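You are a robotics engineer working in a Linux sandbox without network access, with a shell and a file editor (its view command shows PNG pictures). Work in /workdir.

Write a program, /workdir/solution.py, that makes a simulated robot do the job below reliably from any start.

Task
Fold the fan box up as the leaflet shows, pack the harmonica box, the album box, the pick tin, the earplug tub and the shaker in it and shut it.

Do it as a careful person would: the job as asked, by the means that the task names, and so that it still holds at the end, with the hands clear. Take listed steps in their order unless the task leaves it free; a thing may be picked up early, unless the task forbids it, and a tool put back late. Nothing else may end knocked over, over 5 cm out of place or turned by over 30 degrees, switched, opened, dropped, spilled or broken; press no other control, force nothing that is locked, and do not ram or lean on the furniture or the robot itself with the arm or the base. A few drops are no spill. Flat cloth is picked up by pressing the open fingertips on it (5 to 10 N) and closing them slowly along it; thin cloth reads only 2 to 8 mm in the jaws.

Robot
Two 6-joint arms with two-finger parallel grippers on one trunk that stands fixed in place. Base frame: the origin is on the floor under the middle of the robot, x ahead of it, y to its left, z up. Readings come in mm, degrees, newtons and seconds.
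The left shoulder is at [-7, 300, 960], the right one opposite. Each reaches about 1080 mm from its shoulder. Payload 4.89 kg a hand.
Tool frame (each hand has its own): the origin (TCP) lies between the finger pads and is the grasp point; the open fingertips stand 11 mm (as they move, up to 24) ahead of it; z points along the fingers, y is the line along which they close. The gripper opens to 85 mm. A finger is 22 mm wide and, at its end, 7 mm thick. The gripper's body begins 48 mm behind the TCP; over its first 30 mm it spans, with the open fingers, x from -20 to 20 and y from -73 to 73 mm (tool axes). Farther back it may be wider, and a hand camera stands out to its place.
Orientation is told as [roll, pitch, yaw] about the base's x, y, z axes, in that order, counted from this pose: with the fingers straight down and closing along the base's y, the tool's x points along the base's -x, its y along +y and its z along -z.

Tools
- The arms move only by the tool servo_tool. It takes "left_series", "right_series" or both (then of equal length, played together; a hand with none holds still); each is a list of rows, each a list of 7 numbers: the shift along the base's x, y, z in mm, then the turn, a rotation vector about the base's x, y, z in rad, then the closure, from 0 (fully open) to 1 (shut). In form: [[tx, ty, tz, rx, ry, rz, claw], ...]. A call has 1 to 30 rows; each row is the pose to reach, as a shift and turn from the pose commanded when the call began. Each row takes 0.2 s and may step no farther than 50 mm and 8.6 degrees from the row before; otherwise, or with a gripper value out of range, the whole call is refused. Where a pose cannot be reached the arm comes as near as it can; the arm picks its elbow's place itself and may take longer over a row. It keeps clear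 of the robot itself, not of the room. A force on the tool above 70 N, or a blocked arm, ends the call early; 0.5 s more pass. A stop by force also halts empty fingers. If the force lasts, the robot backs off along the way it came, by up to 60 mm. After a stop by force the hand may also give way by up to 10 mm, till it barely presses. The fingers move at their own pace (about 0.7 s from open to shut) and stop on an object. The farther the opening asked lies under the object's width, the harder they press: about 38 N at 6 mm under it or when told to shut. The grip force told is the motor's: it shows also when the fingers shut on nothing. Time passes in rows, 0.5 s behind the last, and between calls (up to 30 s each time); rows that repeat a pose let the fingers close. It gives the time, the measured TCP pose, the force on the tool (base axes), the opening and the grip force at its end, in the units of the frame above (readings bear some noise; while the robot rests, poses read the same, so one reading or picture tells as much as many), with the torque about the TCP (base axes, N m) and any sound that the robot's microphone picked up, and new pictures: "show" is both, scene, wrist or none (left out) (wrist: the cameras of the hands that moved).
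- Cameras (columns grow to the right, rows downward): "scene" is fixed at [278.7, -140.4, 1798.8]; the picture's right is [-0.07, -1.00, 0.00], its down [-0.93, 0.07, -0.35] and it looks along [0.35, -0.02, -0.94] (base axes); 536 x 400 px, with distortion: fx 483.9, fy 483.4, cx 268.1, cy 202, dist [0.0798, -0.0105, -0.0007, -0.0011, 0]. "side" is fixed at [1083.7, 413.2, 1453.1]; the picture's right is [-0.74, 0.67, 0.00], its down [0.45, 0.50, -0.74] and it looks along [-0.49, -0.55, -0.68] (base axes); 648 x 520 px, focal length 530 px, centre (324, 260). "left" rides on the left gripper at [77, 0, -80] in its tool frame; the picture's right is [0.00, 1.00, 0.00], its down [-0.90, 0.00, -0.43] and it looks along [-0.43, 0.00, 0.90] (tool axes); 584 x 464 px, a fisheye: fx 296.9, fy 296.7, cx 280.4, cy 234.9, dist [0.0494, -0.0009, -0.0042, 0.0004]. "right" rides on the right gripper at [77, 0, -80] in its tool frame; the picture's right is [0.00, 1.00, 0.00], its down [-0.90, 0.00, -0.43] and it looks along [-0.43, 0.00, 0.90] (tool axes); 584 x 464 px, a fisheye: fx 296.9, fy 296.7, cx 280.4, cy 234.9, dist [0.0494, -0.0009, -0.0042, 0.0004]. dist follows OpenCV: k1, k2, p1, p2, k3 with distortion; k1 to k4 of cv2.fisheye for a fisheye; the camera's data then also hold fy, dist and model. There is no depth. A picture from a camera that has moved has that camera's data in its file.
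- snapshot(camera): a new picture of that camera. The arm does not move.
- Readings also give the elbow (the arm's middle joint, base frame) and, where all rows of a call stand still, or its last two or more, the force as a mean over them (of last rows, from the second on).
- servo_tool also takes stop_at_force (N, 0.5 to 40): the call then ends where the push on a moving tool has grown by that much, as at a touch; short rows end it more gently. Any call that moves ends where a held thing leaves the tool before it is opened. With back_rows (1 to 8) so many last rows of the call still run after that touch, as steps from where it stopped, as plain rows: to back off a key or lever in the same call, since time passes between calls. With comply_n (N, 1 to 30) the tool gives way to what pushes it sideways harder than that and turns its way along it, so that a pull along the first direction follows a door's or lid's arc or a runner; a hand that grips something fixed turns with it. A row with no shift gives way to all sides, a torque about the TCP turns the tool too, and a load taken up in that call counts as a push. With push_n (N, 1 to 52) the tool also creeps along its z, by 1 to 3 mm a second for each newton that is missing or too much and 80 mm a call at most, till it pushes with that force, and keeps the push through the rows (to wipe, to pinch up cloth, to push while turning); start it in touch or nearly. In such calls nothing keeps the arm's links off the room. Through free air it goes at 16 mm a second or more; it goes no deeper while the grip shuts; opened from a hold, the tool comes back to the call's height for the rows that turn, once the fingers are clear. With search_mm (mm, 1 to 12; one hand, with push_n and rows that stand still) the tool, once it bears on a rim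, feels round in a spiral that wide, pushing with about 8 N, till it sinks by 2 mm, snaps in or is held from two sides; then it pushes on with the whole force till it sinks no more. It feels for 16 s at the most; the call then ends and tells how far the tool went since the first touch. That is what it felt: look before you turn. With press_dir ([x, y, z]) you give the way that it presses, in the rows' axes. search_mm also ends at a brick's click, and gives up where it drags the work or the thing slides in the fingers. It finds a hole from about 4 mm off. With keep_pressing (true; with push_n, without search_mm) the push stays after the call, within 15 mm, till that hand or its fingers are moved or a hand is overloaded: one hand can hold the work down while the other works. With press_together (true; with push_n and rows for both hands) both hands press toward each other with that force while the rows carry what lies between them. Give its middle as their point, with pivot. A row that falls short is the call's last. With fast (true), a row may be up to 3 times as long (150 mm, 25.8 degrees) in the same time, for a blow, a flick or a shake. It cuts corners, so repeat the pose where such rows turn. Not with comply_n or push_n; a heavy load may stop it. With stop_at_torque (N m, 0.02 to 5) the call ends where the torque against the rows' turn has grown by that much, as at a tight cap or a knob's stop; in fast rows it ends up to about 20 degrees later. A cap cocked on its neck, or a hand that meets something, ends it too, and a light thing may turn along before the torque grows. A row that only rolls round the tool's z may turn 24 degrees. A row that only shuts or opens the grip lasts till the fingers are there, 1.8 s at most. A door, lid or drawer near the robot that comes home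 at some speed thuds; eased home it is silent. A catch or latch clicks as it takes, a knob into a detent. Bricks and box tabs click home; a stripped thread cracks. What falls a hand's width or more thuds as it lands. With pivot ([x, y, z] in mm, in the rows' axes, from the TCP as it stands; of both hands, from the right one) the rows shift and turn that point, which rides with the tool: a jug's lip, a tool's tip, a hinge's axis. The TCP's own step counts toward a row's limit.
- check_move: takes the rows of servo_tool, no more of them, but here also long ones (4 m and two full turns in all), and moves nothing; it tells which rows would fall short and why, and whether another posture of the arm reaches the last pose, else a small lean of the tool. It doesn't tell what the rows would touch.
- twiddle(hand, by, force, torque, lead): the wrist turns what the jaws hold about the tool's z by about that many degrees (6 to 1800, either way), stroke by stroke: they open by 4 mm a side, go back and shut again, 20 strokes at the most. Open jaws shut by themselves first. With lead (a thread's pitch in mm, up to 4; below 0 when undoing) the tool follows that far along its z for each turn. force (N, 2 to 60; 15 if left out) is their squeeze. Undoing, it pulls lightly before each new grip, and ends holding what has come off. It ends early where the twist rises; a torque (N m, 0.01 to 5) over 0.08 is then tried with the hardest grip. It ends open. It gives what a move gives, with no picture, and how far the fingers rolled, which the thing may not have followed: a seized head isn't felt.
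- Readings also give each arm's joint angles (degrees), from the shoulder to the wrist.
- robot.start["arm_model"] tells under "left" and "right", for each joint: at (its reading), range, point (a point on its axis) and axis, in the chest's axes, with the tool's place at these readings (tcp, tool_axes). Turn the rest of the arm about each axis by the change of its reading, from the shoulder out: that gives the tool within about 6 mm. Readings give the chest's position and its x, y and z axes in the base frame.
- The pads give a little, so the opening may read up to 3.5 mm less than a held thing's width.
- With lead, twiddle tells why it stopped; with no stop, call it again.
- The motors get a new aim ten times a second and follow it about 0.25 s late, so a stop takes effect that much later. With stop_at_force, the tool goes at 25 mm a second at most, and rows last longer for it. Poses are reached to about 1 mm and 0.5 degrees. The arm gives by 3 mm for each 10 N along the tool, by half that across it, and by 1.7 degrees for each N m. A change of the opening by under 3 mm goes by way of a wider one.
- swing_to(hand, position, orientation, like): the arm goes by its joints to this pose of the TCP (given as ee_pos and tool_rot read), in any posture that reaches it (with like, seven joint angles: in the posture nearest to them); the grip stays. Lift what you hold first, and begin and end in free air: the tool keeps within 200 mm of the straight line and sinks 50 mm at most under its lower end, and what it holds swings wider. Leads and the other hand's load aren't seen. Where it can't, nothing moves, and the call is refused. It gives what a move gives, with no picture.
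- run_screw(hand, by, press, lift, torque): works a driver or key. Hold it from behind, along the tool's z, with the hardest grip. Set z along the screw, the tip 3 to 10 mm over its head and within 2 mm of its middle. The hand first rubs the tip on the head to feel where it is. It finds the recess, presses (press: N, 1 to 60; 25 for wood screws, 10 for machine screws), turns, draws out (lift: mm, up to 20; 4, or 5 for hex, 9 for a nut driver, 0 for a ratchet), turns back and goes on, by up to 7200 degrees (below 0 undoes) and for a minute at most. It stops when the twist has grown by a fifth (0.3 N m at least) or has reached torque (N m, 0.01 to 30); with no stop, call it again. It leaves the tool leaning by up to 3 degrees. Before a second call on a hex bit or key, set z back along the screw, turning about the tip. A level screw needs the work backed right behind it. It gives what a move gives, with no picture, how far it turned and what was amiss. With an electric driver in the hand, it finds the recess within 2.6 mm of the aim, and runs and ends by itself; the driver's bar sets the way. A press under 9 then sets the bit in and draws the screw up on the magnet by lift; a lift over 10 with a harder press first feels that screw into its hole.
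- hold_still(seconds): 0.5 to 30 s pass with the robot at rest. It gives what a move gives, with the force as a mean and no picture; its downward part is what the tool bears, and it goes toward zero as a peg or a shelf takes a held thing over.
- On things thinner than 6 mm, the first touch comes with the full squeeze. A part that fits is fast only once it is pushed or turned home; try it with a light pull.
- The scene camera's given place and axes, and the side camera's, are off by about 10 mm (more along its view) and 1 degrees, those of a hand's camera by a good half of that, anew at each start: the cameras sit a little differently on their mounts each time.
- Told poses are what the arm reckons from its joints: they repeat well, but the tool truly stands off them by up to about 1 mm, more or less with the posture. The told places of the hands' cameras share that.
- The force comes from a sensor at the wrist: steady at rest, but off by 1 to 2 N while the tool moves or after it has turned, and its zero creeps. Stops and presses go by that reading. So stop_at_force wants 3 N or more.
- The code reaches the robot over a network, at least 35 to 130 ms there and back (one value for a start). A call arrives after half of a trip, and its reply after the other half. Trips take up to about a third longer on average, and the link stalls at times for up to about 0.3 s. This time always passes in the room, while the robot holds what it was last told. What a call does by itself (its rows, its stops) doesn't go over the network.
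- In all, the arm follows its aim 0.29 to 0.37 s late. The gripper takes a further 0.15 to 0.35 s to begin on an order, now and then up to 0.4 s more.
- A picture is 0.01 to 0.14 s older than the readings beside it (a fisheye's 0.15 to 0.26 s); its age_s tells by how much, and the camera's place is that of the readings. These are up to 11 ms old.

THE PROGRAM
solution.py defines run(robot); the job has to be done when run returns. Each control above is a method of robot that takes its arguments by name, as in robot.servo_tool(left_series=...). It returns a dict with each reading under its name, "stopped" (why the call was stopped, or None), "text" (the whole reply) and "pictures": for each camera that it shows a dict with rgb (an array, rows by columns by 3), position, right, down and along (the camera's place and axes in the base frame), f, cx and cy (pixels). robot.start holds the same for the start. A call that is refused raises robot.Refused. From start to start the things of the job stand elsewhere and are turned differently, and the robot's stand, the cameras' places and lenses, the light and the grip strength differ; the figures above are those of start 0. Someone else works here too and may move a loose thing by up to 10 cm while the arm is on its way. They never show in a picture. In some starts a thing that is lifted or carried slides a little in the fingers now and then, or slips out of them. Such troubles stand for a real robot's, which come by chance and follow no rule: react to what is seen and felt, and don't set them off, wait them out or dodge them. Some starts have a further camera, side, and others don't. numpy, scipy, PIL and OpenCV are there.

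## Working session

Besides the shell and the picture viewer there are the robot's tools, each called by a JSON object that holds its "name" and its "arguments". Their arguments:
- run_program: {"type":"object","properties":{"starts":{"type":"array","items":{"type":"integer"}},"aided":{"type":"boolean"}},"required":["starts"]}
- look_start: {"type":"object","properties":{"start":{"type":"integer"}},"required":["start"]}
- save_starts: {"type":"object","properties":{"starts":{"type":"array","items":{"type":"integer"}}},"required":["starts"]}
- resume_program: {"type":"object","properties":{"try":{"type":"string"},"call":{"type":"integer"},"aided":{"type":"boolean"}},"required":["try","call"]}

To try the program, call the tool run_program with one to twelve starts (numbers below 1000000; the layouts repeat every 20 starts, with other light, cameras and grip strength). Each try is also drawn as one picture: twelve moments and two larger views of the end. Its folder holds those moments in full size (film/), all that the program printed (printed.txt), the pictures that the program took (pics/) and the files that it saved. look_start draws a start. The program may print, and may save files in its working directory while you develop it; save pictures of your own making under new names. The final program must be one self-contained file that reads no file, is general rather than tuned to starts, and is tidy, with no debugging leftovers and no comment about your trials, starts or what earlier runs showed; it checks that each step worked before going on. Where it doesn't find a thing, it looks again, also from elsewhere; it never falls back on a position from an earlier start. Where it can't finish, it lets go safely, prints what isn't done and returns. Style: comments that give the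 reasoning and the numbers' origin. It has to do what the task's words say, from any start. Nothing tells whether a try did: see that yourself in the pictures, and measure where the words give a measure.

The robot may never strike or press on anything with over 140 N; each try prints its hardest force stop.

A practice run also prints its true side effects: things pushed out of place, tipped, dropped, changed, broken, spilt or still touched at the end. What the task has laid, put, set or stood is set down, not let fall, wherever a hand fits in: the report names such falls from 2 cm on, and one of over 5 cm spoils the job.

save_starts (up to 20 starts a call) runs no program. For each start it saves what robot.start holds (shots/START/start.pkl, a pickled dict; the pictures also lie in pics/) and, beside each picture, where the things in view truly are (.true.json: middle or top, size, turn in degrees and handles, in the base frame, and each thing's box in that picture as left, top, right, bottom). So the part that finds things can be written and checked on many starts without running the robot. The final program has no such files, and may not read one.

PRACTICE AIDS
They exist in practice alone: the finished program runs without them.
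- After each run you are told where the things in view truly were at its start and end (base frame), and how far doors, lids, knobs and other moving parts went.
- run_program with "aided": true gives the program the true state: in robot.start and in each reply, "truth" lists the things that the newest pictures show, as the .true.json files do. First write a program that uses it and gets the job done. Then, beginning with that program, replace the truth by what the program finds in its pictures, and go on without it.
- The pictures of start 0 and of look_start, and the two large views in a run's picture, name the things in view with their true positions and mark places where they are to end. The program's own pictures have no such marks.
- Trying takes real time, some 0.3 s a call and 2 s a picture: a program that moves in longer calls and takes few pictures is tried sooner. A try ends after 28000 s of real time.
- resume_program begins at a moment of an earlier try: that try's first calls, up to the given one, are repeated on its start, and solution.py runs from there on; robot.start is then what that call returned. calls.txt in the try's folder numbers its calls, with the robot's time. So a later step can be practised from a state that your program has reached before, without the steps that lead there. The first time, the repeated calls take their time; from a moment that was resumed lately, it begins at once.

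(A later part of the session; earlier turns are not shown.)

```bash
cd /workdir && ls -la src && cat build && cat dev.py && wc -l src/*
```

```text
total 92
drwxr-xr-x  2 agent agent  4096 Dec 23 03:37 .
drwxr-xr-x 10 agent agent  4096 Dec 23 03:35 ..
-rw-r--r--  1 agent agent  8156 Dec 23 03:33 1_model.py
-rw-r--r--  1 agent agent  9296 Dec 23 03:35 2_vision.py
-rw-r--r--  1 agent agent  5506 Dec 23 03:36 3_things.py
-rw-r--r--  1 agent agent  5841 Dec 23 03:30 4_arms.py
-rw-r--r--  1 agent agent  6543 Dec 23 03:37 5_bench.py
-rw-r--r--  1 agent agent  1305 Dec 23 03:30 5_job.py
-rw-r--r--  1 agent agent 14597 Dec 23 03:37 6_fold.py
-rw-r--r--  1 agent agent  5005 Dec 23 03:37 7_pack.py
-rw-r--r--  1 agent agent  4681 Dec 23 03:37 8_shut.py
-rw-r--r--  1 agent agent  1472 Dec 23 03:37 9_run.py
#!/bin/bash
# build [extra dev files]: main.py = final program; solution.py = main + extras
cd /workdir; cat src/[0-9]_*.py > main.py; cat main.py "$@" > solution.py; python3 -m py_compile solution.py


# ======== development wrapper (never part of the final program)
import pickle as _pk, time as _time, traceback as _tb
np.set_printoptions(precision=1, suppress=True, linewidth=200)
_L = open('log.txt', 'w')
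def _log(*a):
    _L.write(' '.join(map(str, a)) + '\n'); _L.flush()
_SH = {'left side':'LS','right side':'RS','left front ear':'LFE','right front ear':'RFE','left back ear':'LBE','right back ear':'RBE','front wall':'FW','wall top':'WT','inner wall':'IW','back wall':'BW','lid':'LID','left lid wing':'LW','right lid wing':'RW','lid flap':'FL'}
class _Spy:
    def __init__(s, robot):
        s.r = robot; s.Refused = robot.Refused; s.start = robot.start; s.n = 0; s.rec = []; s.T = {}; s.keep('start', robot.start)
    def keep(s, name, o):
        s.cur = {t['name']: t for t in o.get('truth') or []}; s.T.update(s.cur); s.o = o
        s.rec.append(dict(n=s.n, call=name, cams=list(o.get('pictures') or {}), **{k: v for k, v in o.items() if k not in ('pictures', 'arm_model')}))
        ex = [l for l in o['text'].split('\n') if not l.startswith(('time_s', 'left_', 'right_', 'chest', 'left joints', 'right joints'))]
        if ex and name not in ('start', 'snapshot'): _log('   !', s.n, ex)
    def __getattr__(s, name):
        def call(**k):
            o = getattr(s.r, name)(**k); s.n += 1; s.keep(name, o); return o
        return call
def _ang():
    b = _S.cur.get('fan box')
    return ' '.join(f"{v}={_S.cur['fan box '+n]['now']:.0f}" for n, v in _SH.items() if 'fan box '+n in _S.cur and abs(_S.cur['fan box '+n]['now']) > 0.5) + (f" box{[int(x) for x in b['centre']]} {b['yaw']:.0f}" if b else '')
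def _true_pose(T):
    M = {'left side':(-91.5,0),'right side':(91.5,0),'front wall':(0,-96.6),'back wall':(0,96.6)}
    if abs(T.get('fan box back wall', {'now':9})['now']) < 1:
        M['lid'] = (0,144.6)
        if abs(T.get('fan box lid', {'now':9})['now']) < 1: M.update({'lid flap':(0,327.6),'left lid wing':(-86.7,236.2),'right lid wing':(86.7,236.2)})
    A = []; B = []
    if 'fan box' in T: A = [(0,0)]; B = [T['fan box']['centre'][:2]]
    for n, m in M.items():
        if 'fan box '+n in T: A.append(m); B.append(T['fan box '+n]['pivot'][:2])
    if len(A) < 2: return np.full(4, np.nan)
    A = np.array(A)@[1,1j]; B = np.array(B)@[1,1j]
    a = np.angle(np.sum((B-B.mean())*np.conj(A-A.mean()))); o = B.mean()-A.mean()*np.exp(1j*a)
    return np.array([o.real, o.imag, 740, np.degrees(a)])
def _tname(n):
    if isinstance(n, str): return 'fan box ' + {'flap': 'lid flap'}.get(n, n)
    return 'fan box ' + ('left ' if n[1] < 0 else 'right ') + ('side' if n[0] == 'side' else 'lid wing' if n[0] == 'wing' else 'front ear' if n[2] < 0 else 'back ear')
def _who():
    import sys
    f = sys._getframe(2)
    while f.f_code.co_name in ('go', 'grip', 'look'): f = f.f_back
    return f'{f.f_code.co_name}:{f.f_lineno}'
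_VIEWS = []; _MARKS = {}; _OVERRIDE = True; _RESUME = None
_move = Arms.move
def _m(s, ways, *a, **k):
    try: return _move(s, ways, *a, **k)
    finally:
        t = []
        for h in HANDS:
            m = s.measured(h); e = np.linalg.norm(m.place - s.aim(h).place); F = s.force(h)
            if h in ways or np.linalg.norm(F) > 8: t.append(f"{h[0].upper()}{m.place} g{m.gap:.0f} F{F}" + (f' SHORT{e:.0f}' if e > 4 + np.linalg.norm(F) / 1.8 else ''))
        _log(f"{_S.n} t={s.reply['time_s']:.0f} {_who()}", *t, '|', _ang())
Arms.move = _m
_view = Arms.view
def _v(s, hand):
    v = _view(s, hand); v.n = _S.n; return v
Arms.view = _v
_fit = fit_outline; _FITS = []
def fit_outline(*a, **k):
    f = _fit(*a, **k); _FITS.append(f); return f
_track = Bench.track
def _t(s, view):
    _VIEWS.append(('track', view.n, dict(s.state)))
    ok = _track(s, view)
    _log('   TRACK', view.n, _who(), ok, [(f.count, round(f.share, 2)) for f in _FITS[-2:]], 'err', [s.state[k] for k in PLACE_KEYS] - _true_pose(_S.cur)); return ok
Bench.track = _t
_angle = Bench.angle
def _a(s, view, name, *a):
    _VIEWS.append(('angle', view.n, dict(s.state), name, a))
    q = _angle(s, view, name, *a); t = _S.T.get(_tname(name), {}).get('now')
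    bad = t is not None and abs(q - t) > 7
    _log('   ANGLE', view.n, name, q, 'true', t, 'WRONG' if bad else '')
    if bad and _OVERRIDE: q = s.state[name] = t
    return q
Bench.angle = _a
_note = Bench.note_things
def _n(s, view, things):
    _VIEWS.append(('things', view.n, dict(s.state), s.edge))
    seen = _note(s, view, things); out = []
    for th in things:
        t = _S.cur.get(th.name); F = s.spots.get(th)
        if th in seen: out.append(th.name[:3] + (f"{F[:2,3]-t['centre'][:2]}" if t else f"@{F[:2,3]}"))
        elif t: out.append(th.name[:3] + '-')
    _log('   THINGS', view.n, _who(), *out); return seen
Bench.note_things = _n
def _wrap(name, step):
    def f(b):
        if _RESUME and not _MARKS:
            b.edge, st, sp, b.arms.aims, b.arms.clicks = _pk.loads(_RESUME[1]); b.adopt(st); b.spots = {t: sp[t.name] for t in THINGS if t.name in sp}
        _MARKS[step.__name__] = (_S.n, _pk.dumps((b.edge, b.state, {t.name: v for t, v in b.spots.items()}, {h: tuple(p) for h, p in b.arms.aims.items()}, b.arms.clicks)))
        b.arms.aims = {h: Pose(*p) for h, p in b.arms.aims.items()}
        _log('STEP', step.__name__, _S.n)
        try: step(b)
        except Exception as e: _log('TROUBLE', repr(e)); raise
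    f.name = step.__name__
    return name, f
STEPS = [_wrap(*s) for s in STEPS]
_run = run
def run(robot):
    global _S, STEPS
    if _RESUME: STEPS = STEPS[[f.name for _, f in STEPS].index(_RESUME[0]):]
    _S = _Spy(robot); t = _time.time()
    try: _run(_S)
    except Exception: _log(_tb.format_exc()); print(_tb.format_exc())
    finally:
        _pk.dump(_S.rec, open('rec.pkl', 'wb')); _pk.dump((_VIEWS, _MARKS), open('views.pkl', 'wb')); _log('real', _time.ctime(t), round(_time.time() - t))
  201 src/1_model.py
  187 src/2_vision.py
  126 src/3_things.py
  133 src/4_arms.py
  133 src/5_bench.py
   30 src/5_job.py
  294 src/6_fold.py
  108 src/7_pack.py
  100 src/8_shut.py
   37 src/9_run.py
 1349 total
```

```bash
cd /workdir && cat src/1_model.py src/2_vision.py
```

```text
"""Fold the fan box as its leaflet shows, pack five things in it and shut it.

Lengths are in mm, angles in degrees, forces in N. Most places are told in the
box frame: its origin lies on the table under the middle of the box's floor,
x points away from the robot, y from the front wall toward the lid, z up.
A hand's place is that of its fingertips, since they do the folding.
"""
import re
from collections import namedtuple

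import cv2
import numpy as np
from scipy.spatial.transform import Rotation

LEFT, RIGHT = HANDS = ("left", "right")
NEAR, FAR = -1, 1    # the sign of x
FRONT, BACK = -1, 1  # the sign of y


class Trouble(Exception):
    """A step did not work, and trying it again did not help."""


# ------------------------------------------------------------------ geometry

def turn(axis, degrees):
    return Rotation.from_euler(axis, degrees, degrees=True).as_matrix()


def swing(vector):
    """The rotation matrix of a rotation vector in degrees."""
    return cv2.Rodrigues(np.radians(np.asarray(vector, float)))[0]


def frame(origin, axes):
    matrix = np.eye(4)
    matrix[:3, :3], matrix[:3, 3] = axes, origin
    return matrix


def level_frame(x, y, z, yaw):
    return frame((x, y, z), swing((0, 0, yaw)))


def apply(matrix, points):
    return np.asarray(points, float) @ matrix[:3, :3].T + matrix[:3, 3]


def unit(vectors):
    return vectors / (np.linalg.norm(vectors, axis=-1, keepdims=True) + 1e-9)


def polar(radius, degrees):
    return radius * np.array([np.cos(np.radians(degrees)), np.sin(np.radians(degrees))])


def span(half, step):
    """Values a step apart from about -half to half, with 0 among them."""
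    count = round(half / step)
    return np.arange(-count, count + 1) * float(step)


def grid(*axes):
    return np.stack(np.meshgrid(*axes, indexing="ij"), -1).reshape(-1, len(axes))


def ramp(values, zero, one):
    return np.clip((values - zero) / (one - zero), 0, 1)


# --------------------------------------------------------------- the fan box
# Sizes were measured in rectified hand-camera pictures of the flat blank.

CARD = 2.8                     # thickness
SIDE_X, SIDE_HEIGHT = 91.5, 48.0
EAR_Y = 93.2
WALL_Y = 96.6                  # creases of the front and the back wall
TOP_Y, INNER_Y, FRONT_END = 144.4, 151.1, 197.5
DOUBLE_WALL_Y = -93.3          # the middle of the rolled-over front wall
LID_Y = 144.8
WING_X, WING_DEPTH = 86.7, 39.8
FLAP_Y, FLAP_DEPTH = 327.5, 38.5
TABLE_Z = 740.0                # a desk's usual height; the survey measures it


class Panel:
    """A convex piece of the blank that hangs by a crease on its parent.

    The crease lies `offset` from the origin along `outward`; a positive angle
    folds the panel up. All is told for the blank lying flat.
    """

    def __init__(self, parent, outward, offset, outline):
        self.parent = parent
        self.outward = np.array([*outward, 0.0])
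        self.crease = self.outward * offset + (0, 0, CARD / 2)
        corners = cv2.convexHull(np.float32(outline))[:, 0].astype(float)
        corners = np.c_[corners, np.full(len(corners), CARD / 2)]
        sides = np.roll(corners, -1, 0) - corners
        normals = unit(np.cross(sides, (0, 0, 1)))
        # The panel as half spaces, planes @ point <= limits, to cast rays at.
        self.planes = np.vstack([normals, (0, 0, 1), (0, 0, -1)])
        self.limits = np.r_[np.sum(normals * corners, 1), CARD, 0]
        # Points 5 mm apart along the rim, each with its outward normal.
        counts = np.maximum(np.linalg.norm(sides, axis=1) // 5, 1).astype(int)
        shares = np.concatenate([(np.arange(n) + 0.5) / n for n in counts])
        self.rim = np.repeat(corners, counts, 0) + np.repeat(sides, counts, 0) * shares[:, None]
        self.normals = np.repeat(normals, counts, 0)

    def fold(self, angle):
        axes = swing(np.cross(self.outward, (0, 0, 1)) * angle)
        return frame(self.crease - axes @ self.crease, axes)


def cut_blank():
    """All panels by name, each after its parent."""
    def across(*half):
        return [(sign * x, y) for x, y in half for sign in (NEAR, FAR)]

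    flap_end = FLAP_Y + FLAP_DEPTH
    panels = {
        "floor": Panel(None, (0, 1), 0, across((SIDE_X, -WALL_Y), (SIDE_X, WALL_Y))),
        "front wall": Panel("floor", (0, -1), WALL_Y, across((SIDE_X, -WALL_Y), (SIDE_X, -TOP_Y))),
        "wall top": Panel("front wall", (0, -1), TOP_Y, across((88.5, -TOP_Y), (88.5, -INNER_Y))),
        "inner wall": Panel("wall top", (0, -1), INNER_Y, across((88.5, -INNER_Y), (85.7, -FRONT_END))),
        "back wall": Panel("floor", (0, 1), WALL_Y, across((SIDE_X, WALL_Y), (SIDE_X, LID_Y))),
        "lid": Panel("back wall", (0, 1), LID_Y, across((WING_X, LID_Y), (WING_X, FLAP_Y))),
        "flap": Panel("lid", (0, 1), FLAP_Y, across((81.5, FLAP_Y), (76.8, 347), (70, flap_end))),
    }
    top, tip = SIDE_X + SIDE_HEIGHT, WING_X + WING_DEPTH
    side = [(SIDE_X, -94.5), (top, -94.5), (top, 94.5), (SIDE_X, 94.5)]
    wing = [(WING_X, 150.5), (102, 156), (113, 168.5), (121.5, 183), (tip, 196), (tip, 304), (WING_X, 319.5)]
    tab = [(34, -FRONT_END), (66, -FRONT_END), (64, -200.3), (36, -200.3)]
    for x in (NEAR, FAR):
        panels["side", x] = Panel("floor", (x, 0), SIDE_X, np.multiply(side, (x, 1)))
        panels["wing", x] = Panel("lid", (x, 0), WING_X, np.multiply(wing, (x, 1)))
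        panels["tab", x] = Panel("inner wall", (0, -1), FRONT_END, np.multiply(tab, (x, 1)))
        for y, end in ((FRONT, 153.5), (BACK, 148)):
            ear = [(94, EAR_Y), (137.5, EAR_Y), (137.5, end - 18), (127.5, end), (94, end)]
            panels["ear", x, y] = Panel(("side", x), (0, y), EAR_Y, np.multiply(ear, (x, y)))
    return panels


PANELS = cut_blank()
PLACE_KEYS = ("x", "y", "z", "yaw")


def box_frame(state):
    """A state maps PLACE_KEYS, the creases and the camera errors to numbers."""
    return level_frame(*(state[key] for key in PLACE_KEYS))


def panel_frames(state):
    frames = {None: box_frame(state)}
    for name, panel in PANELS.items():
        angle = state.get(name)
        frames[name] = frames[panel.parent] @ panel.fold(angle) if angle else frames[panel.parent]
    return frames


def first_hit(frames, eye, targets):
    """Where rays first meet the box: 0 at the eye, 1 at the target, inf if never."""
    nearest = np.full(len(targets), np.inf)
    for name, panel in PANELS.items():
        inverse = np.linalg.inv(frames[name])
        start = apply(inverse, eye)
        rates = (apply(inverse, targets) - start) @ panel.planes.T + 1e-12
        times = (panel.limits - panel.planes @ start) / rates
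        enter = np.where(rates < 0, times, 0).max(1)
        leave = np.where(rates > 0, times, np.inf).min(1)
        nearest = np.where(enter < leave, np.minimum(nearest, enter), nearest)
    return nearest


def silhouette(frames, eye):
    """The points of the box that stand out against the background from the eye.

    Gives their panels' numbers, their places on the flat blank, and in the base
    frame the direction of their edge and that toward the background. Slits
    under 6 mm are left out: they show shadow, not the table.
    """
    owners, flat, world, along = [], [], [], []
    for number, (name, panel) in enumerate(PANELS.items()):
        for face in (-CARD / 2, CARD / 2):
            owners.append(np.full(len(panel.rim), number))
            flat.append(panel.rim + (0, 0, face))
            world.append(apply(frames[name], flat[-1]))
            along.append(np.cross(panel.normals, (0, 0, 1)) @ frames[name][:3, :3].T)
    owners, flat, world, along = map(np.concatenate, (owners, flat, world, along))
    across = unit(np.cross(along, world - eye))
    free = {by: np.isinf(first_hit(frames, eye, world + by * across)) for by in (-6, -0.1, 0.1, 6)}
    sign = 1 * (free[0.1] & free[6]) - 1 * (free[-0.1] & free[-6])
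    keep = sign != 0
    return owners[keep], flat[keep], along[keep], (across * sign[:, None])[keep]


def in_world(frames, owners, flat):
    matrices = np.array([frames[name] for name in PANELS])[owners]
    return np.einsum("nij,nj->ni", matrices[:, :3, :3], flat) + matrices[:, :3, 3]


# ------------------------------------------------------------------ pictures

def sample(image, pixels):
    """The image's values at (column, row) pairs; 0 outside it."""
    flat = np.float32(np.clip(pixels, -9, 9999)).reshape(-1, 2)
    padded = np.pad(flat, ((0, 1024 - len(flat) % 1024), (0, 0))).reshape(-1, 1024, 2)
    values = cv2.remap(image, padded, None, cv2.INTER_LINEAR)
    return values.ravel()[:len(flat)].reshape(np.shape(pixels)[:-1])


class View:
    """A picture with its camera, and what its colours tell.

    Cast and brightness differ from picture to picture, so each colour is taken
    as a log ratio to the green table top in the same picture: `warm` for red
    over green, `yellow` for green over blue, `light` for green alone. Card then
    reads about (0.37, 0.11, 0.2), and the table spreads by 0.06 about zero.
    """

    def __init__(self, camera, picture):
        self.camera, self.lens = camera, picture
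        self.told = frame(picture["position"],
                          np.transpose([picture[key] for key in ("right", "down", "along")]))
        rgb = np.float32(picture["rgb"])
        # 6 grey levels are added so that the grain in black gives no colour.
        red, green, blue = cv2.split(np.log(cv2.GaussianBlur(rgb, (0, 0), 0.8) + 6))
        warm, yellow = red - green, green - blue
        greenish = (warm < -0.03) & (yellow > -0.03) & (yellow - warm > 0.22) & (green > 3.9)
        if greenish.sum() < 500:
            greenish = warm <= np.percentile(warm, 1)
        self.warm, self.yellow, self.light = (
            channel - np.median(channel[greenish]) for channel in (warm, yellow, green))
        lit = ramp(self.light, -1.5, -1.1)
        self.table = lit * ramp(np.hypot(self.warm, 0.6 * self.yellow), 0.2, 0.12)
        self.card = ramp(self.light, -1.1, -0.8) * ramp(self.warm, 0.22, 0.3) * ramp(self.yellow, -0.06, 0.02)
        # Linear in the table's share of a pixel: 1 on the table, 0 on card of
        # any brightness. Its steepest rise is the edge, to a fraction of a pixel.
        balanced = rgb / np.median(rgb[greenish], axis=0)
        self.share = (1.45 * balanced[..., 1] - balanced[..., 0]) / 0.45
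        # A cut edge shows the card's flutes as a row of small dark holes.
        holes = cv2.morphologyEx(self.light, cv2.MORPH_BLACKHAT, np.ones((9, 9)))
        self.flutes = cv2.GaussianBlur(ramp(holes, 0.1, 0.5) * ramp(self.light + holes, -1.0, -0.7), (0, 0), 1.5)

    def pose(self, state):
        """The camera's frame, with the error of its mount taken out."""
        error = [state.get((self.camera, axis), 0.0) for axis in range(6)]
        return self.told @ frame(error[:3], swing(error[3:]))

    def eye(self, state):
        return self.pose(state)[:3, 3]

    def project(self, state, points):
        """Pixels of base-frame points, by OpenCV's fisheye model."""
        x, y, z = np.moveaxis(apply(np.linalg.inv(self.pose(state)), points), -1, 0)
        radius = np.hypot(x, y) + 1e-9
        angle = np.arctan2(radius, z)
        scale = angle * np.polyval([*self.lens["dist"][::-1], 1], np.minimum(angle, 1.6) ** 2) / radius
        return np.stack([self.lens["f"] * x * scale + self.lens["cx"],
                         self.lens["fy"] * y * scale + self.lens["cy"]], -1)


# ----------------------------------------------------------- finding the box

Edges = namedtuple("Edges", "view owners flat normals pixels missed")


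def match_edges(view, state, reach):
    """Look up to `reach` pixels across the box's outline for card next to table.

    `missed` counts the points where the picture plainly says otherwise. Points
    behind the fingers or in front of the room's floor count neither way.
    """
    frames = panel_frames(state)
    owners, flat, along, outward = silhouette(frames, view.eye(state))
    world = in_world(frames, owners, flat)
    pixels = view.project(state, world)
    tangents = unit(view.project(state, world + along) - pixels)
    normals = tangents[:, ::-1] * (1, -1)
    normals *= np.sign(np.sum(normals * (view.project(state, world + outward) - pixels), 1))[:, None]
    steps = span(reach, 0.5)

    def profile(image, ahead):
        line = pixels[:, None] + normals[:, None] * (steps + ahead)[:, None]
        return np.mean([sample(image, line + tangents[:, None] * by) for by in (-1.5, 0, 1.5)], 0)

    # The dark cut edge of the card may be 6 pixels wide; card lies behind it.
    inside = np.maximum(profile(view.card, -3), profile(view.card, -8))
    plausible = (profile(view.table, 3) > 0.6) & (profile(view.table, -3) < 0.4) & (inside > 0.5)
    rise = np.maximum(profile(view.share, 0.75) - profile(view.share, -0.75), 0)
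    best = np.argmax(rise * plausible, 1)
    weights = rise ** 2 * (np.abs(steps - steps[best, None]) <= 1.5) + 1e-9
    offsets = weights @ steps / weights.sum(1)
    found = (rise * plausible).max(1) > 0.08
    missed = ~found & (sample(view.table, pixels - 4 * normals) > 0.6)
    pixels = pixels + normals * offsets[:, None]
    return Edges(view, owners[found], flat[found], normals[found], pixels[found], missed.sum())


def edge_errors(matches, state):
    frames = panel_frames(state)
    return np.concatenate([
        np.sum((m.view.project(state, in_world(frames, m.owners, m.flat)) - m.pixels) * m.normals, 1)
        for m in matches])


Fit = namedtuple("Fit", "state count share")


def fit_outline(views, state, spreads, reaches=(12, 6, 3)):
    """Adjust the state's entries named in `spreads` till the outline fits.

    Each spread says how far that entry may be off. Gauss-Newton steps with
    Cauchy weights keep stray edges from counting. The fit tells how many
    points of the outline, and what share of them, agree within 1.5 pixels.
    """
    keys, scales = list(spreads), np.array(list(spreads.values()), float)
    start = np.array([state.get(key, 0.0) for key in keys])

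    def changed(change):
        return {**state, **dict(zip(keys, start + change * scales))}

    change = np.zeros(len(keys))
    for reach in reaches:
        matches = [match_edges(view, changed(change), reach) for view in views]
        errors = edge_errors(matches, changed(change))
        slopes = np.transpose([edge_errors(matches, changed(change + 0.01 * nudge)) - errors
                               for nudge in np.eye(len(keys))]) / 0.01
        for _ in range(8):
            weighted = slopes.T / (1 + (4 * errors / reach) ** 2)
            step = np.linalg.solve(weighted @ slopes + np.eye(len(keys)), -weighted @ errors - change)
            change, errors = change + step, errors + slopes @ step
    count = int(np.sum(np.abs(errors) < 1.5))
    return Fit(changed(change), count, count / (len(errors) + sum(m.missed for m in matches) + 1))


def rim_score(view, state, inner, outer):
    """Gains where card lies just inside a rim and table outside; loses at table inside."""
    inner, outer = view.project(state, inner), view.project(state, outer)
    return np.sum(sample(view.card, inner) * sample(view.table, outer) - sample(view.table, inner), -1)


def rims(frames, outward):
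    return np.vstack([apply(frames[name], panel.rim + outward * panel.normals)
                      for name, panel in PANELS.items()])


def search_box(views, state, distance, degrees):
    """Try places and turns round the given one, coarse to fine; give the best."""
    frames = panel_frames({**state, "x": 0, "y": 0, "z": 0, "yaw": 0})
    for step in (24, 8, 3):
        depth = max(0.7 * step, 4)
        pairs = np.array([rims(frames, by)[::6] for by in (-depth, depth)])
        places = grid(span(distance, step), span(distance, step), [0]) + box_frame(state)[:3, 3]
        # 0.22 degrees move the blank's ends, 260 mm from its middle, by 1 mm.
        yaws = state["yaw"] + span(degrees, 0.22 * step)
        scores = np.array([
            sum(rim_score(view, state, *(pairs @ turn("z", yaw).T)[:, None] + places[:, None]) for view in views)
            for yaw in yaws])
        yaw, place = np.unravel_index(scores.argmax(), scores.shape)
        state = {**state, "x": places[place, 0], "y": places[place, 1], "yaw": yaws[yaw]}
        distance, degrees = 1.4 * step, 0.35 * step
    return state


def fold_angle(view, state, name, lowest, highest):
    """The angle of a crease at which outline and cut edges fit the picture best."""
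    panel, eye = PANELS[name], view.eye(state)
    cut = panel.normals @ panel.outward > -0.9

    def score(angle):
        frames = panel_frames({**state, name: angle})
        rim = apply(frames[name], panel.rim[cut])
        facing = np.sum(panel.normals[cut] @ frames[name][:3, :3].T * unit(eye - rim), 1)
        flutes = sample(view.flutes, view.project(state, rim)) @ (facing > 0.2)
        return 3 * flutes + rim_score(view, state, rims(frames, -3), rims(frames, 3))

    return max(np.arange(lowest, highest + 1, 2.0), key=score)


def table_edge(views, state):
    """The base-frame x of the table's near edge: 8 mm of wood frame the green."""
    xs, ys = state["x"] + span(350, 2), state["y"] + span(450, 10)
    points = grid(xs, ys, [state["z"]]).reshape(len(xs), len(ys), 3)
    green = np.max([sample(view.table, view.project(state, points)) for view in views], 0).mean(1)
    return xs[np.argmax(green > 0.3 * green.max())] - 8
```

```bash
cd /workdir && cat src/3_things.py src/4_arms.py src/5_bench.py
```

```text
# -------------------------------------------------------- finding the things

def is_white(view):
    return (view.warm > 0.14) & (view.warm + view.yellow < 0.34) & (view.light > -0.15)


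def is_blue(view):
    return (view.yellow < -0.3) & (view.warm < 0.12) & (view.light > -1.3)


def is_red(view):
    return (view.warm - view.yellow > 0.7) & (view.yellow > -0.22)


def is_orange(view):
    return (view.warm + view.yellow + 0.8 * view.light > 0.85) & (view.warm > 0.47) & (view.yellow > 0.12)


def is_brown(view):
    """Shaded card is as warm as the shaker, but yellower."""
    return (view.warm > 0.46) & (np.abs(view.warm - view.yellow - 0.5) < 0.16) & (view.yellow > 0)


Thing = namedtuple("Thing", "name length width height colour place")

# Each lies with its length along x at its place in the box frame. The rows are
# 16 mm apart, to let a finger in, and stay 12 mm clear of where wings and flap
# go. They are filled from the back, so that nothing is carried over another.
THINGS = (
    Thing("harmonica box", 106, 31, 23, is_blue, (-14, 62)),
    Thing("shaker", 75, 28, 22, is_brown, (-32, 16)),
    Thing("earplug tub", 42, 42, 21, is_orange, (52, 16)),
    Thing("album box", 70, 45, 18, is_white, (-37, -38)),
    Thing("pick tin", 58, 40, 18, is_red, (43, -40)),
)


def is_round(thing):
    return thing.length == thing.width


def rectangle(half_x, half_y):
    """Points along a level rectangle's rim."""
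    shares = np.linspace(-1, 1, 13)
    return np.vstack([grid(shares, (-1, 1), [0]), grid((-1, 1), shares, [0])]) * (half_x, half_y, 0)


def footprint(thing):
    if is_round(thing):
        return np.array([(*polar(thing.width / 2, angle), 0) for angle in range(0, 360, 15)])
    return rectangle(thing.length / 2, thing.width / 2)


def cover(points, xs, ys):
    """A map over xs and ys that is 1 inside the points' convex hull."""
    cells = (points[:, :2] - (xs[0], ys[0])) / (xs[1] - xs[0])
    image = np.zeros((len(xs), len(ys)), np.uint8)
    cv2.fillConvexPoly(image, cv2.convexHull(np.int32(16 * cells[:, ::-1])), 255, cv2.LINE_AA, 4)
    return np.float32(image) / 255


def grow(mask, cells):
    return cv2.dilate(mask, cv2.getStructuringElement(cv2.MORPH_ELLIPSE, (2 * cells + 1,) * 2))


def find_thing(view, state, thing, area):
    """The thing's frame, if it lies in view in the area (x0, x1, y0, y1); else None.

    The picture is laid flat at the height of the thing's top. Its shape is tried
    at all places and turns; the best few are then fitted finely, sides included.
    """
    own = np.float32(thing.colour(view))
    white = np.float32(is_white(view))  # all five bear white print
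    coloured = np.any([other.colour(view) for other in THINGS], 0)
    # Where brown or orange blurs into green, a thin seam looks like card.
    ground = np.maximum(view.table, cv2.morphologyEx(view.card * ~coloured, cv2.MORPH_OPEN, np.ones((5, 5))))
    evidence = np.maximum(own, 0.4 * white) - ground
    eye, top = view.eye(state), state["z"] + thing.height + CARD / 2

    def flattened(xs, ys, *images):
        pixels = view.project(state, grid(xs, ys, [top]).reshape(len(xs), len(ys), 3))
        return [sample(image, pixels) for image in images]

    def fitted(guess):
        xs, ys = guess[0] + span(90, 0.75), guess[1] + span(90, 0.75)
        maps = flattened(xs, ys, evidence, own, np.maximum(own, white), ground)

        def outline(x, y, yaw):
            upper = apply(level_frame(x, y, top, yaw), footprint(thing))
            lower = eye + (upper - eye) * (eye[2] - top) / (eye[2] - top + thing.height)
            return cover(np.vstack([upper, lower]), xs, ys)

        for size in (4, 4, 4, 2, 2, 2, 1, 1, 1, 0.5, 0.5):
            for nudge in np.eye(3) * size:
                guess = max((guess, guess + nudge, guess - nudge), key=lambda g: np.sum(outline(*g) * maps[0]))
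        inside = outline(*guess)
        around = grow(inside, 9) - grow(inside, 3)
        _, own_in, known_in, ground_in = (np.average(image, weights=inside) for image in maps)
        _, _, known_out, ground_out = (np.average(image, weights=around) for image in maps)
        # The tub's orange is only a rim round its label. Ground must lie all
        # round, which rules out the drawings on the leaflet.
        if (own_in > (0.12 if is_round(thing) else 0.45) and known_in > 0.5 and ground_in < 0.17
                and known_out < 0.3 and ground_out > 0.4):
            return level_frame(*guess[:2], state["z"], guess[2])
        return None

    xs, ys = np.arange(*area[:2], 3.0), np.arange(*area[2:], 3.0)
    flat, = flattened(xs, ys, evidence)
    yaws = [0] if is_round(thing) else range(0, 180, 10)
    shapes = [cover(footprint(thing) @ turn("z", yaw).T, span(66, 3), span(66, 3)) for yaw in yaws]
    scores = np.array([cv2.filter2D(flat, -1, 1.5 * shape - 0.5 * grow(shape, 3)) for shape in shapes])
    for _ in range(3):
        yaw, row, column = np.unravel_index(scores.argmax(), scores.shape)
        spot = fitted(np.array([xs[row], ys[column], yaws[yaw]]))
        if spot is not None:
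            return spot
        scores[:, max(row - 12, 0):row + 12, max(column - 12, 0):column + 12] = -np.inf
    return None


def clearance(points, obstacles):
    """How far the points stay from convex obstacles, seen from above."""
    hulls = [cv2.convexHull(np.float32(obstacle[:, :2])) for obstacle in obstacles]
    return min((-cv2.pointPolygonTest(hull, (x, y), True) for hull in hulls for x, y, _ in points), default=np.inf)


# ---------------------------------------------------------------------- arms

STIFFNESS = 2.8   # N per mm by which a fingertip is kept from its aim
FINGER = 11.0     # half a finger's width
OPEN = 85.0
DOWN = np.diag([-1.0, 1.0, -1.0])

Pose = namedtuple("Pose", "place axes gap", defaults=[0])


def tool(yaw=0, lean=(0, 0)):
    """Fingers down, turned by yaw, the wrist leaning toward x and y by so much.

    At yaw 0 the fingers close along y, with the camera on the robot's side.
    """
    return swing((-lean[1], lean[0], 0)) @ turn("z", yaw) @ DOWN


def tip_length(gap):
    """How far the tips stand ahead of the TCP: they swing on 57.5 mm links."""
    return np.sqrt(57.5 ** 2 - (gap / 2 - 5.7) ** 2) - 33


class Arms:
    """Moves the fingertips through poses that are told in `self.frame`."""

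    def __init__(self, robot):
        self.robot, self.reply = robot, robot.start
        self.frame = np.eye(4)
        self.clicks = 0
        self.aims = {hand: self.reading(hand) for hand in HANDS}

    def reading(self, hand):
        return Pose(np.array(self.reply[f"{hand}_ee_pos"], float),
                    turn("xyz", self.reply[f"{hand}_tool_rot"]) @ DOWN,
                    min(self.reply[f"{hand}_finger_gap"], OPEN))

    def to_tcp(self, pose):
        axes = self.frame[:3, :3] @ pose.axes
        return Pose(apply(self.frame, pose.place) - axes[:, 2] * tip_length(pose.gap), axes, pose.gap)

    def to_tip(self, tcp):
        inverse = np.linalg.inv(self.frame)
        return Pose(apply(inverse, tcp.place + tcp.axes[:, 2] * tip_length(tcp.gap)),
                    inverse[:3, :3] @ tcp.axes, tcp.gap)

    def measured(self, hand):
        return self.to_tip(self.reading(hand))

    def aim(self, hand, shift=(0, 0, 0)):
        pose = self.to_tip(self.aims[hand])
        return pose._replace(place=pose.place + shift)

    def raised(self, hand, height):
        return self.aim(hand, (0, 0, max(0, height - self.aim(hand).place[2])))

    def force(self, hand):
        """Its zero shifts by 3 to 4 N as the tool turns, so use differences."""
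        told = self.reply.get(f"{hand}_mean force", self.reply[f"{hand}_contact_force"])
        return self.frame[:3, :3].T @ told

    def take(self, reply):
        self.reply = reply
        self.clicks += reply["text"].count("click")

    def wait(self, seconds):
        self.take(self.robot.hold_still(seconds=seconds))

    def rows(self, ways, step):
        """TCP poses along the ways, at most `step` mm and 7.5 degrees apart."""
        rows = {hand: [self.aims[hand]] for hand in ways}
        for leg in range(max(map(len, ways.values()))):
            legs = {}
            for hand, way in ways.items():
                start, end = rows[hand][-1], self.to_tcp(way[min(leg, len(way) - 1)])
                legs[hand] = start, end, Rotation.from_matrix(end.axes @ start.axes.T).as_rotvec(degrees=True)
            count = 1 + int(max(max(np.linalg.norm(end.place - start.place) / step, np.linalg.norm(twist) / 7.5)
                                for start, end, twist in legs.values()))
            for hand, (start, end, twist) in legs.items():
                rows[hand] += [Pose(start.place + (end.place - start.place) * share,
                                    swing(twist * share) @ start.axes,
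                                    start.gap + (end.gap - start.gap) * share)
                               for share in np.arange(1, count + 1) / count]
        return {hand: poses[1:] for hand, poses in rows.items()}

    def encode(self, hand, pose):
        aim = self.aims[hand]
        twist = Rotation.from_matrix(pose.axes @ aim.axes.T).as_rotvec()
        return np.r_[pose.place - aim.place, twist, np.clip(1 - pose.gap / OPEN, 0, 1)].tolist()

    def move(self, ways, step=35, rest=1, carrying=False, **options):
        """Move each hand through its list of poses; tell if it got to the end.

        It doesn't at a touch that `stop_at_force` asked for, or where a carried
        thing slips out. Card that yields between the fingers is also reported as
        a thing leaving the tool; then the move is taken up again, and the other
        hand is given back the press that every stop takes from it.
        """
        rows = {hand: poses + poses[-1:] * rest for hand, poses in self.rows(ways, step).items()}
        done, total = 0, max(map(len, rows.values()))
        while done < total:
            chunks = {hand: poses[done:done + 30] for hand, poses in rows.items()}
            series = {f"{hand}_series": [self.encode(hand, pose) for pose in poses]
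                      for hand, poses in chunks.items()}
            self.take(self.robot.servo_tool(**series, **options))
            stop = self.reply["stopped"]
            if not stop:
                self.aims.update({hand: poses[-1] for hand, poses in chunks.items()})
                done += 30
                continue
            row = re.search(r"in row (\d+)", stop)
            done = min(done + (int(row[1]) if row else 1), total - 1)
            for hand in HANDS:
                rows.setdefault(hand, [self.aims[hand]] * total)
                self.aims[hand] = self.reading(hand)._replace(gap=rows[hand][done].gap)
            if carrying or "stop_at_force" in options:
                return False
            if "left the tool" not in stop:
                raise Trouble(f"a move was {stop}")
        return True

    def go(self, hand, *poses, **options):
        return self.move({hand: poses}, **options)

    def grip(self, hand, gap):
        """Open or close the fingers with their tips kept in place; gives the gap."""
        self.go(hand, self.aim(hand)._replace(gap=gap), rest=4)
        return self.measured(hand).gap

    def view(self, hand):
        return View(hand, self.robot.snapshot(camera=hand)["pictures"][hand])


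# ------------------------------------------------------- looking at the bench

TRIES = 3
CLEAR = 75.0  # a fingertip this high passes over the 51 mm walls

# A hand camera sits about 6 mm and 0.7 degrees off its told place.
MOUNT_SPREADS = {(hand, axis): 6.0 if axis < 3 else 0.7 for hand in HANDS for axis in range(6)}
# A hand that holds the card down leans to its own side, to leave the other room.
HOLDING = {LEFT: tool(lean=(0, 35)), RIGHT: tool(lean=(0, -35))}


class Bench:
    """The arms, and what their cameras have found out about box and things."""

    def __init__(self, robot):
        self.arms = Arms(robot)
        self.edge = None  # base-frame x of the table's near edge
        self.spots = {}   # each thing's frame where it was last seen
        # Until the blank is found, its frame is the middle of the arms' reach.
        self.adopt({"x": 650.0, "y": 0.0, "z": TABLE_Z, "yaw": 0.0})

    def adopt(self, state):
        self.state = state
        self.arms.frame = box_frame(state)

    def from_base(self, x, y, height, axes, gap=0):
        """The box-frame pose of a place over the table told in the base frame."""
        inverse = np.linalg.inv(self.arms.frame)
        return Pose(apply(inverse, (x, y, self.state["z"] + height)), inverse[:3, :3] @ axes, gap)

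    def find_blank(self):
        """Find the flat blank roughly, from where the hands are or from higher up."""
        arms, start = self.arms, self.state
        for x in (None, 480, 720):
            if x:
                arms.move({LEFT: [self.from_base(x, 150, 330, tool())],
                           RIGHT: [self.from_base(x, -200, 330, tool())]}, rest=2)
            views = [arms.view(hand) for hand in HANDS]
            fit = fit_outline(views, search_box(views, start, 260, 55),
                              {"x": 20, "y": 20, "yaw": 5, **MOUNT_SPREADS}, (16, 12, 6, 3))
            if fit.count > 120 and fit.share > 0.75:
                self.adopt({key: fit.state[key] for key in PLACE_KEYS})
                return
        raise Trouble("the flat fan box is not to be seen")

    def survey(self):
        """Measure the blank, the table and both cameras' mounts together.

        Views with the hand turned and tilted tell the mount's error from the
        blank's place. They only agree if nobody moved the blank meanwhile.
        """
        stations = (((10, 110, 190, tool()), (0, -330, 200, tool())),
                    ((0, 260, 130, tool(-90)), (0, -150, 130, tool(90))),
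                    ((0, 170, 110, HOLDING[LEFT]), (30, -70, 120, tool())),
                    ((-10, 70, 120, tool()), (0, -100, 100, HOLDING[RIGHT])))
        for _ in range(TRIES):
            self.find_blank()
            views = []
            for station in stations:
                self.arms.move({hand: [self.from_base(self.state["x"] + x, self.state["y"] + y, height, axes)]
                                for hand, (x, y, height, axes) in zip(HANDS, station)}, rest=2)
                views += [self.arms.view(hand) for hand in HANDS]
            fit = fit_outline(views, self.state, {"x": 20, "y": 20, "z": 15, "yaw": 5, **MOUNT_SPREADS},
                              (24, 12, 6, 3, 3))
            if fit.count > 700 and fit.share > 0.85:
                self.adopt(fit.state)
                self.edge = table_edge(views, self.state)
                self.note_things(views[1], THINGS)
                return
        raise Trouble("the views of the flat box do not agree")

    def track(self, view):
        """Measure the box's place anew in this view; tell if that worked.

        A fit near the known place competes with one after a wider search, since
        someone may have moved the box by 10 cm.
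        """
        spreads = {"x": 8, "y": 8, "yaw": 3, **{name: 5 for name in PANELS if self.state.get(name)}}
        fit = fit_outline([view], self.state, spreads)
        rival = fit_outline([view], search_box([view], self.state, 130, 30), spreads)
        if rival.count * rival.share > 1.15 * fit.count * fit.share:
            fit = rival
        if fit.count < 35 or fit.share < 0.6:
            return False
        self.adopt({**self.state, **{key: fit.state[key] for key in PLACE_KEYS}})
        return True

    def look(self, hand, *poses):
        """Go through the poses, measure the box from there and give the view."""
        for _ in range(TRIES):
            if poses:
                self.arms.go(hand, *poses, rest=2)
            view = self.arms.view(hand)
            if self.track(view):
                return view
            poses = [self.arms.aim(hand, (-15, 0, 60))]
        raise Trouble("the fan box is out of sight or out of shape")

    def angle(self, view, name, lowest=0, highest=120):
        self.state[name] = fold_angle(view, self.state, name, lowest, highest)
        return self.state[name]

    def note_things(self, view, things):
        """Note where those of the things lie that the view shows, and list them."""
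        y = view.eye(self.state)[1]
        area = self.edge - 10, self.edge + 510, y - 420, y + 420
        found = {thing: find_thing(view, self.state, thing, area) for thing in things}
        found = {thing: spot for thing, spot in found.items() if spot is not None}
        self.spots.update(found)
        return list(found)

    def seek(self, things):
        """Look over the table with the right hand till all these things are seen."""
        missing = list(things)
        middle = np.mean([spot[1, 3] for thing, spot in self.spots.items() if thing in things]
                         or self.state["y"] - 350)
        # 200 mm up the camera takes in the table's depth, and the hand stays
        # in front of the leaflet, which stands from 320 mm behind the edge.
        for x, y, yaw in ((140, middle, 0), (210, middle + 60, 0), (90, middle, -45),
                          (150, self.state["y"] - 100, 0), (150, self.state["y"] - 400, 0)):
            self.arms.go(RIGHT, self.arms.raised(RIGHT, 90),
                         self.from_base(self.edge + x, y, 200, tool(yaw)), rest=2)
            seen = self.note_things(self.arms.view(RIGHT), missing)
            missing = [thing for thing in missing if thing not in seen]
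            if not missing:
                return
        raise Trouble(f"the {missing[0].name} is not to be seen")

    def things_end(self):
        """The base-frame y up to which the things lie on the table."""
        return max(apply(spot, footprint(thing))[:, 1].max() for thing, spot in self.spots.items())
```

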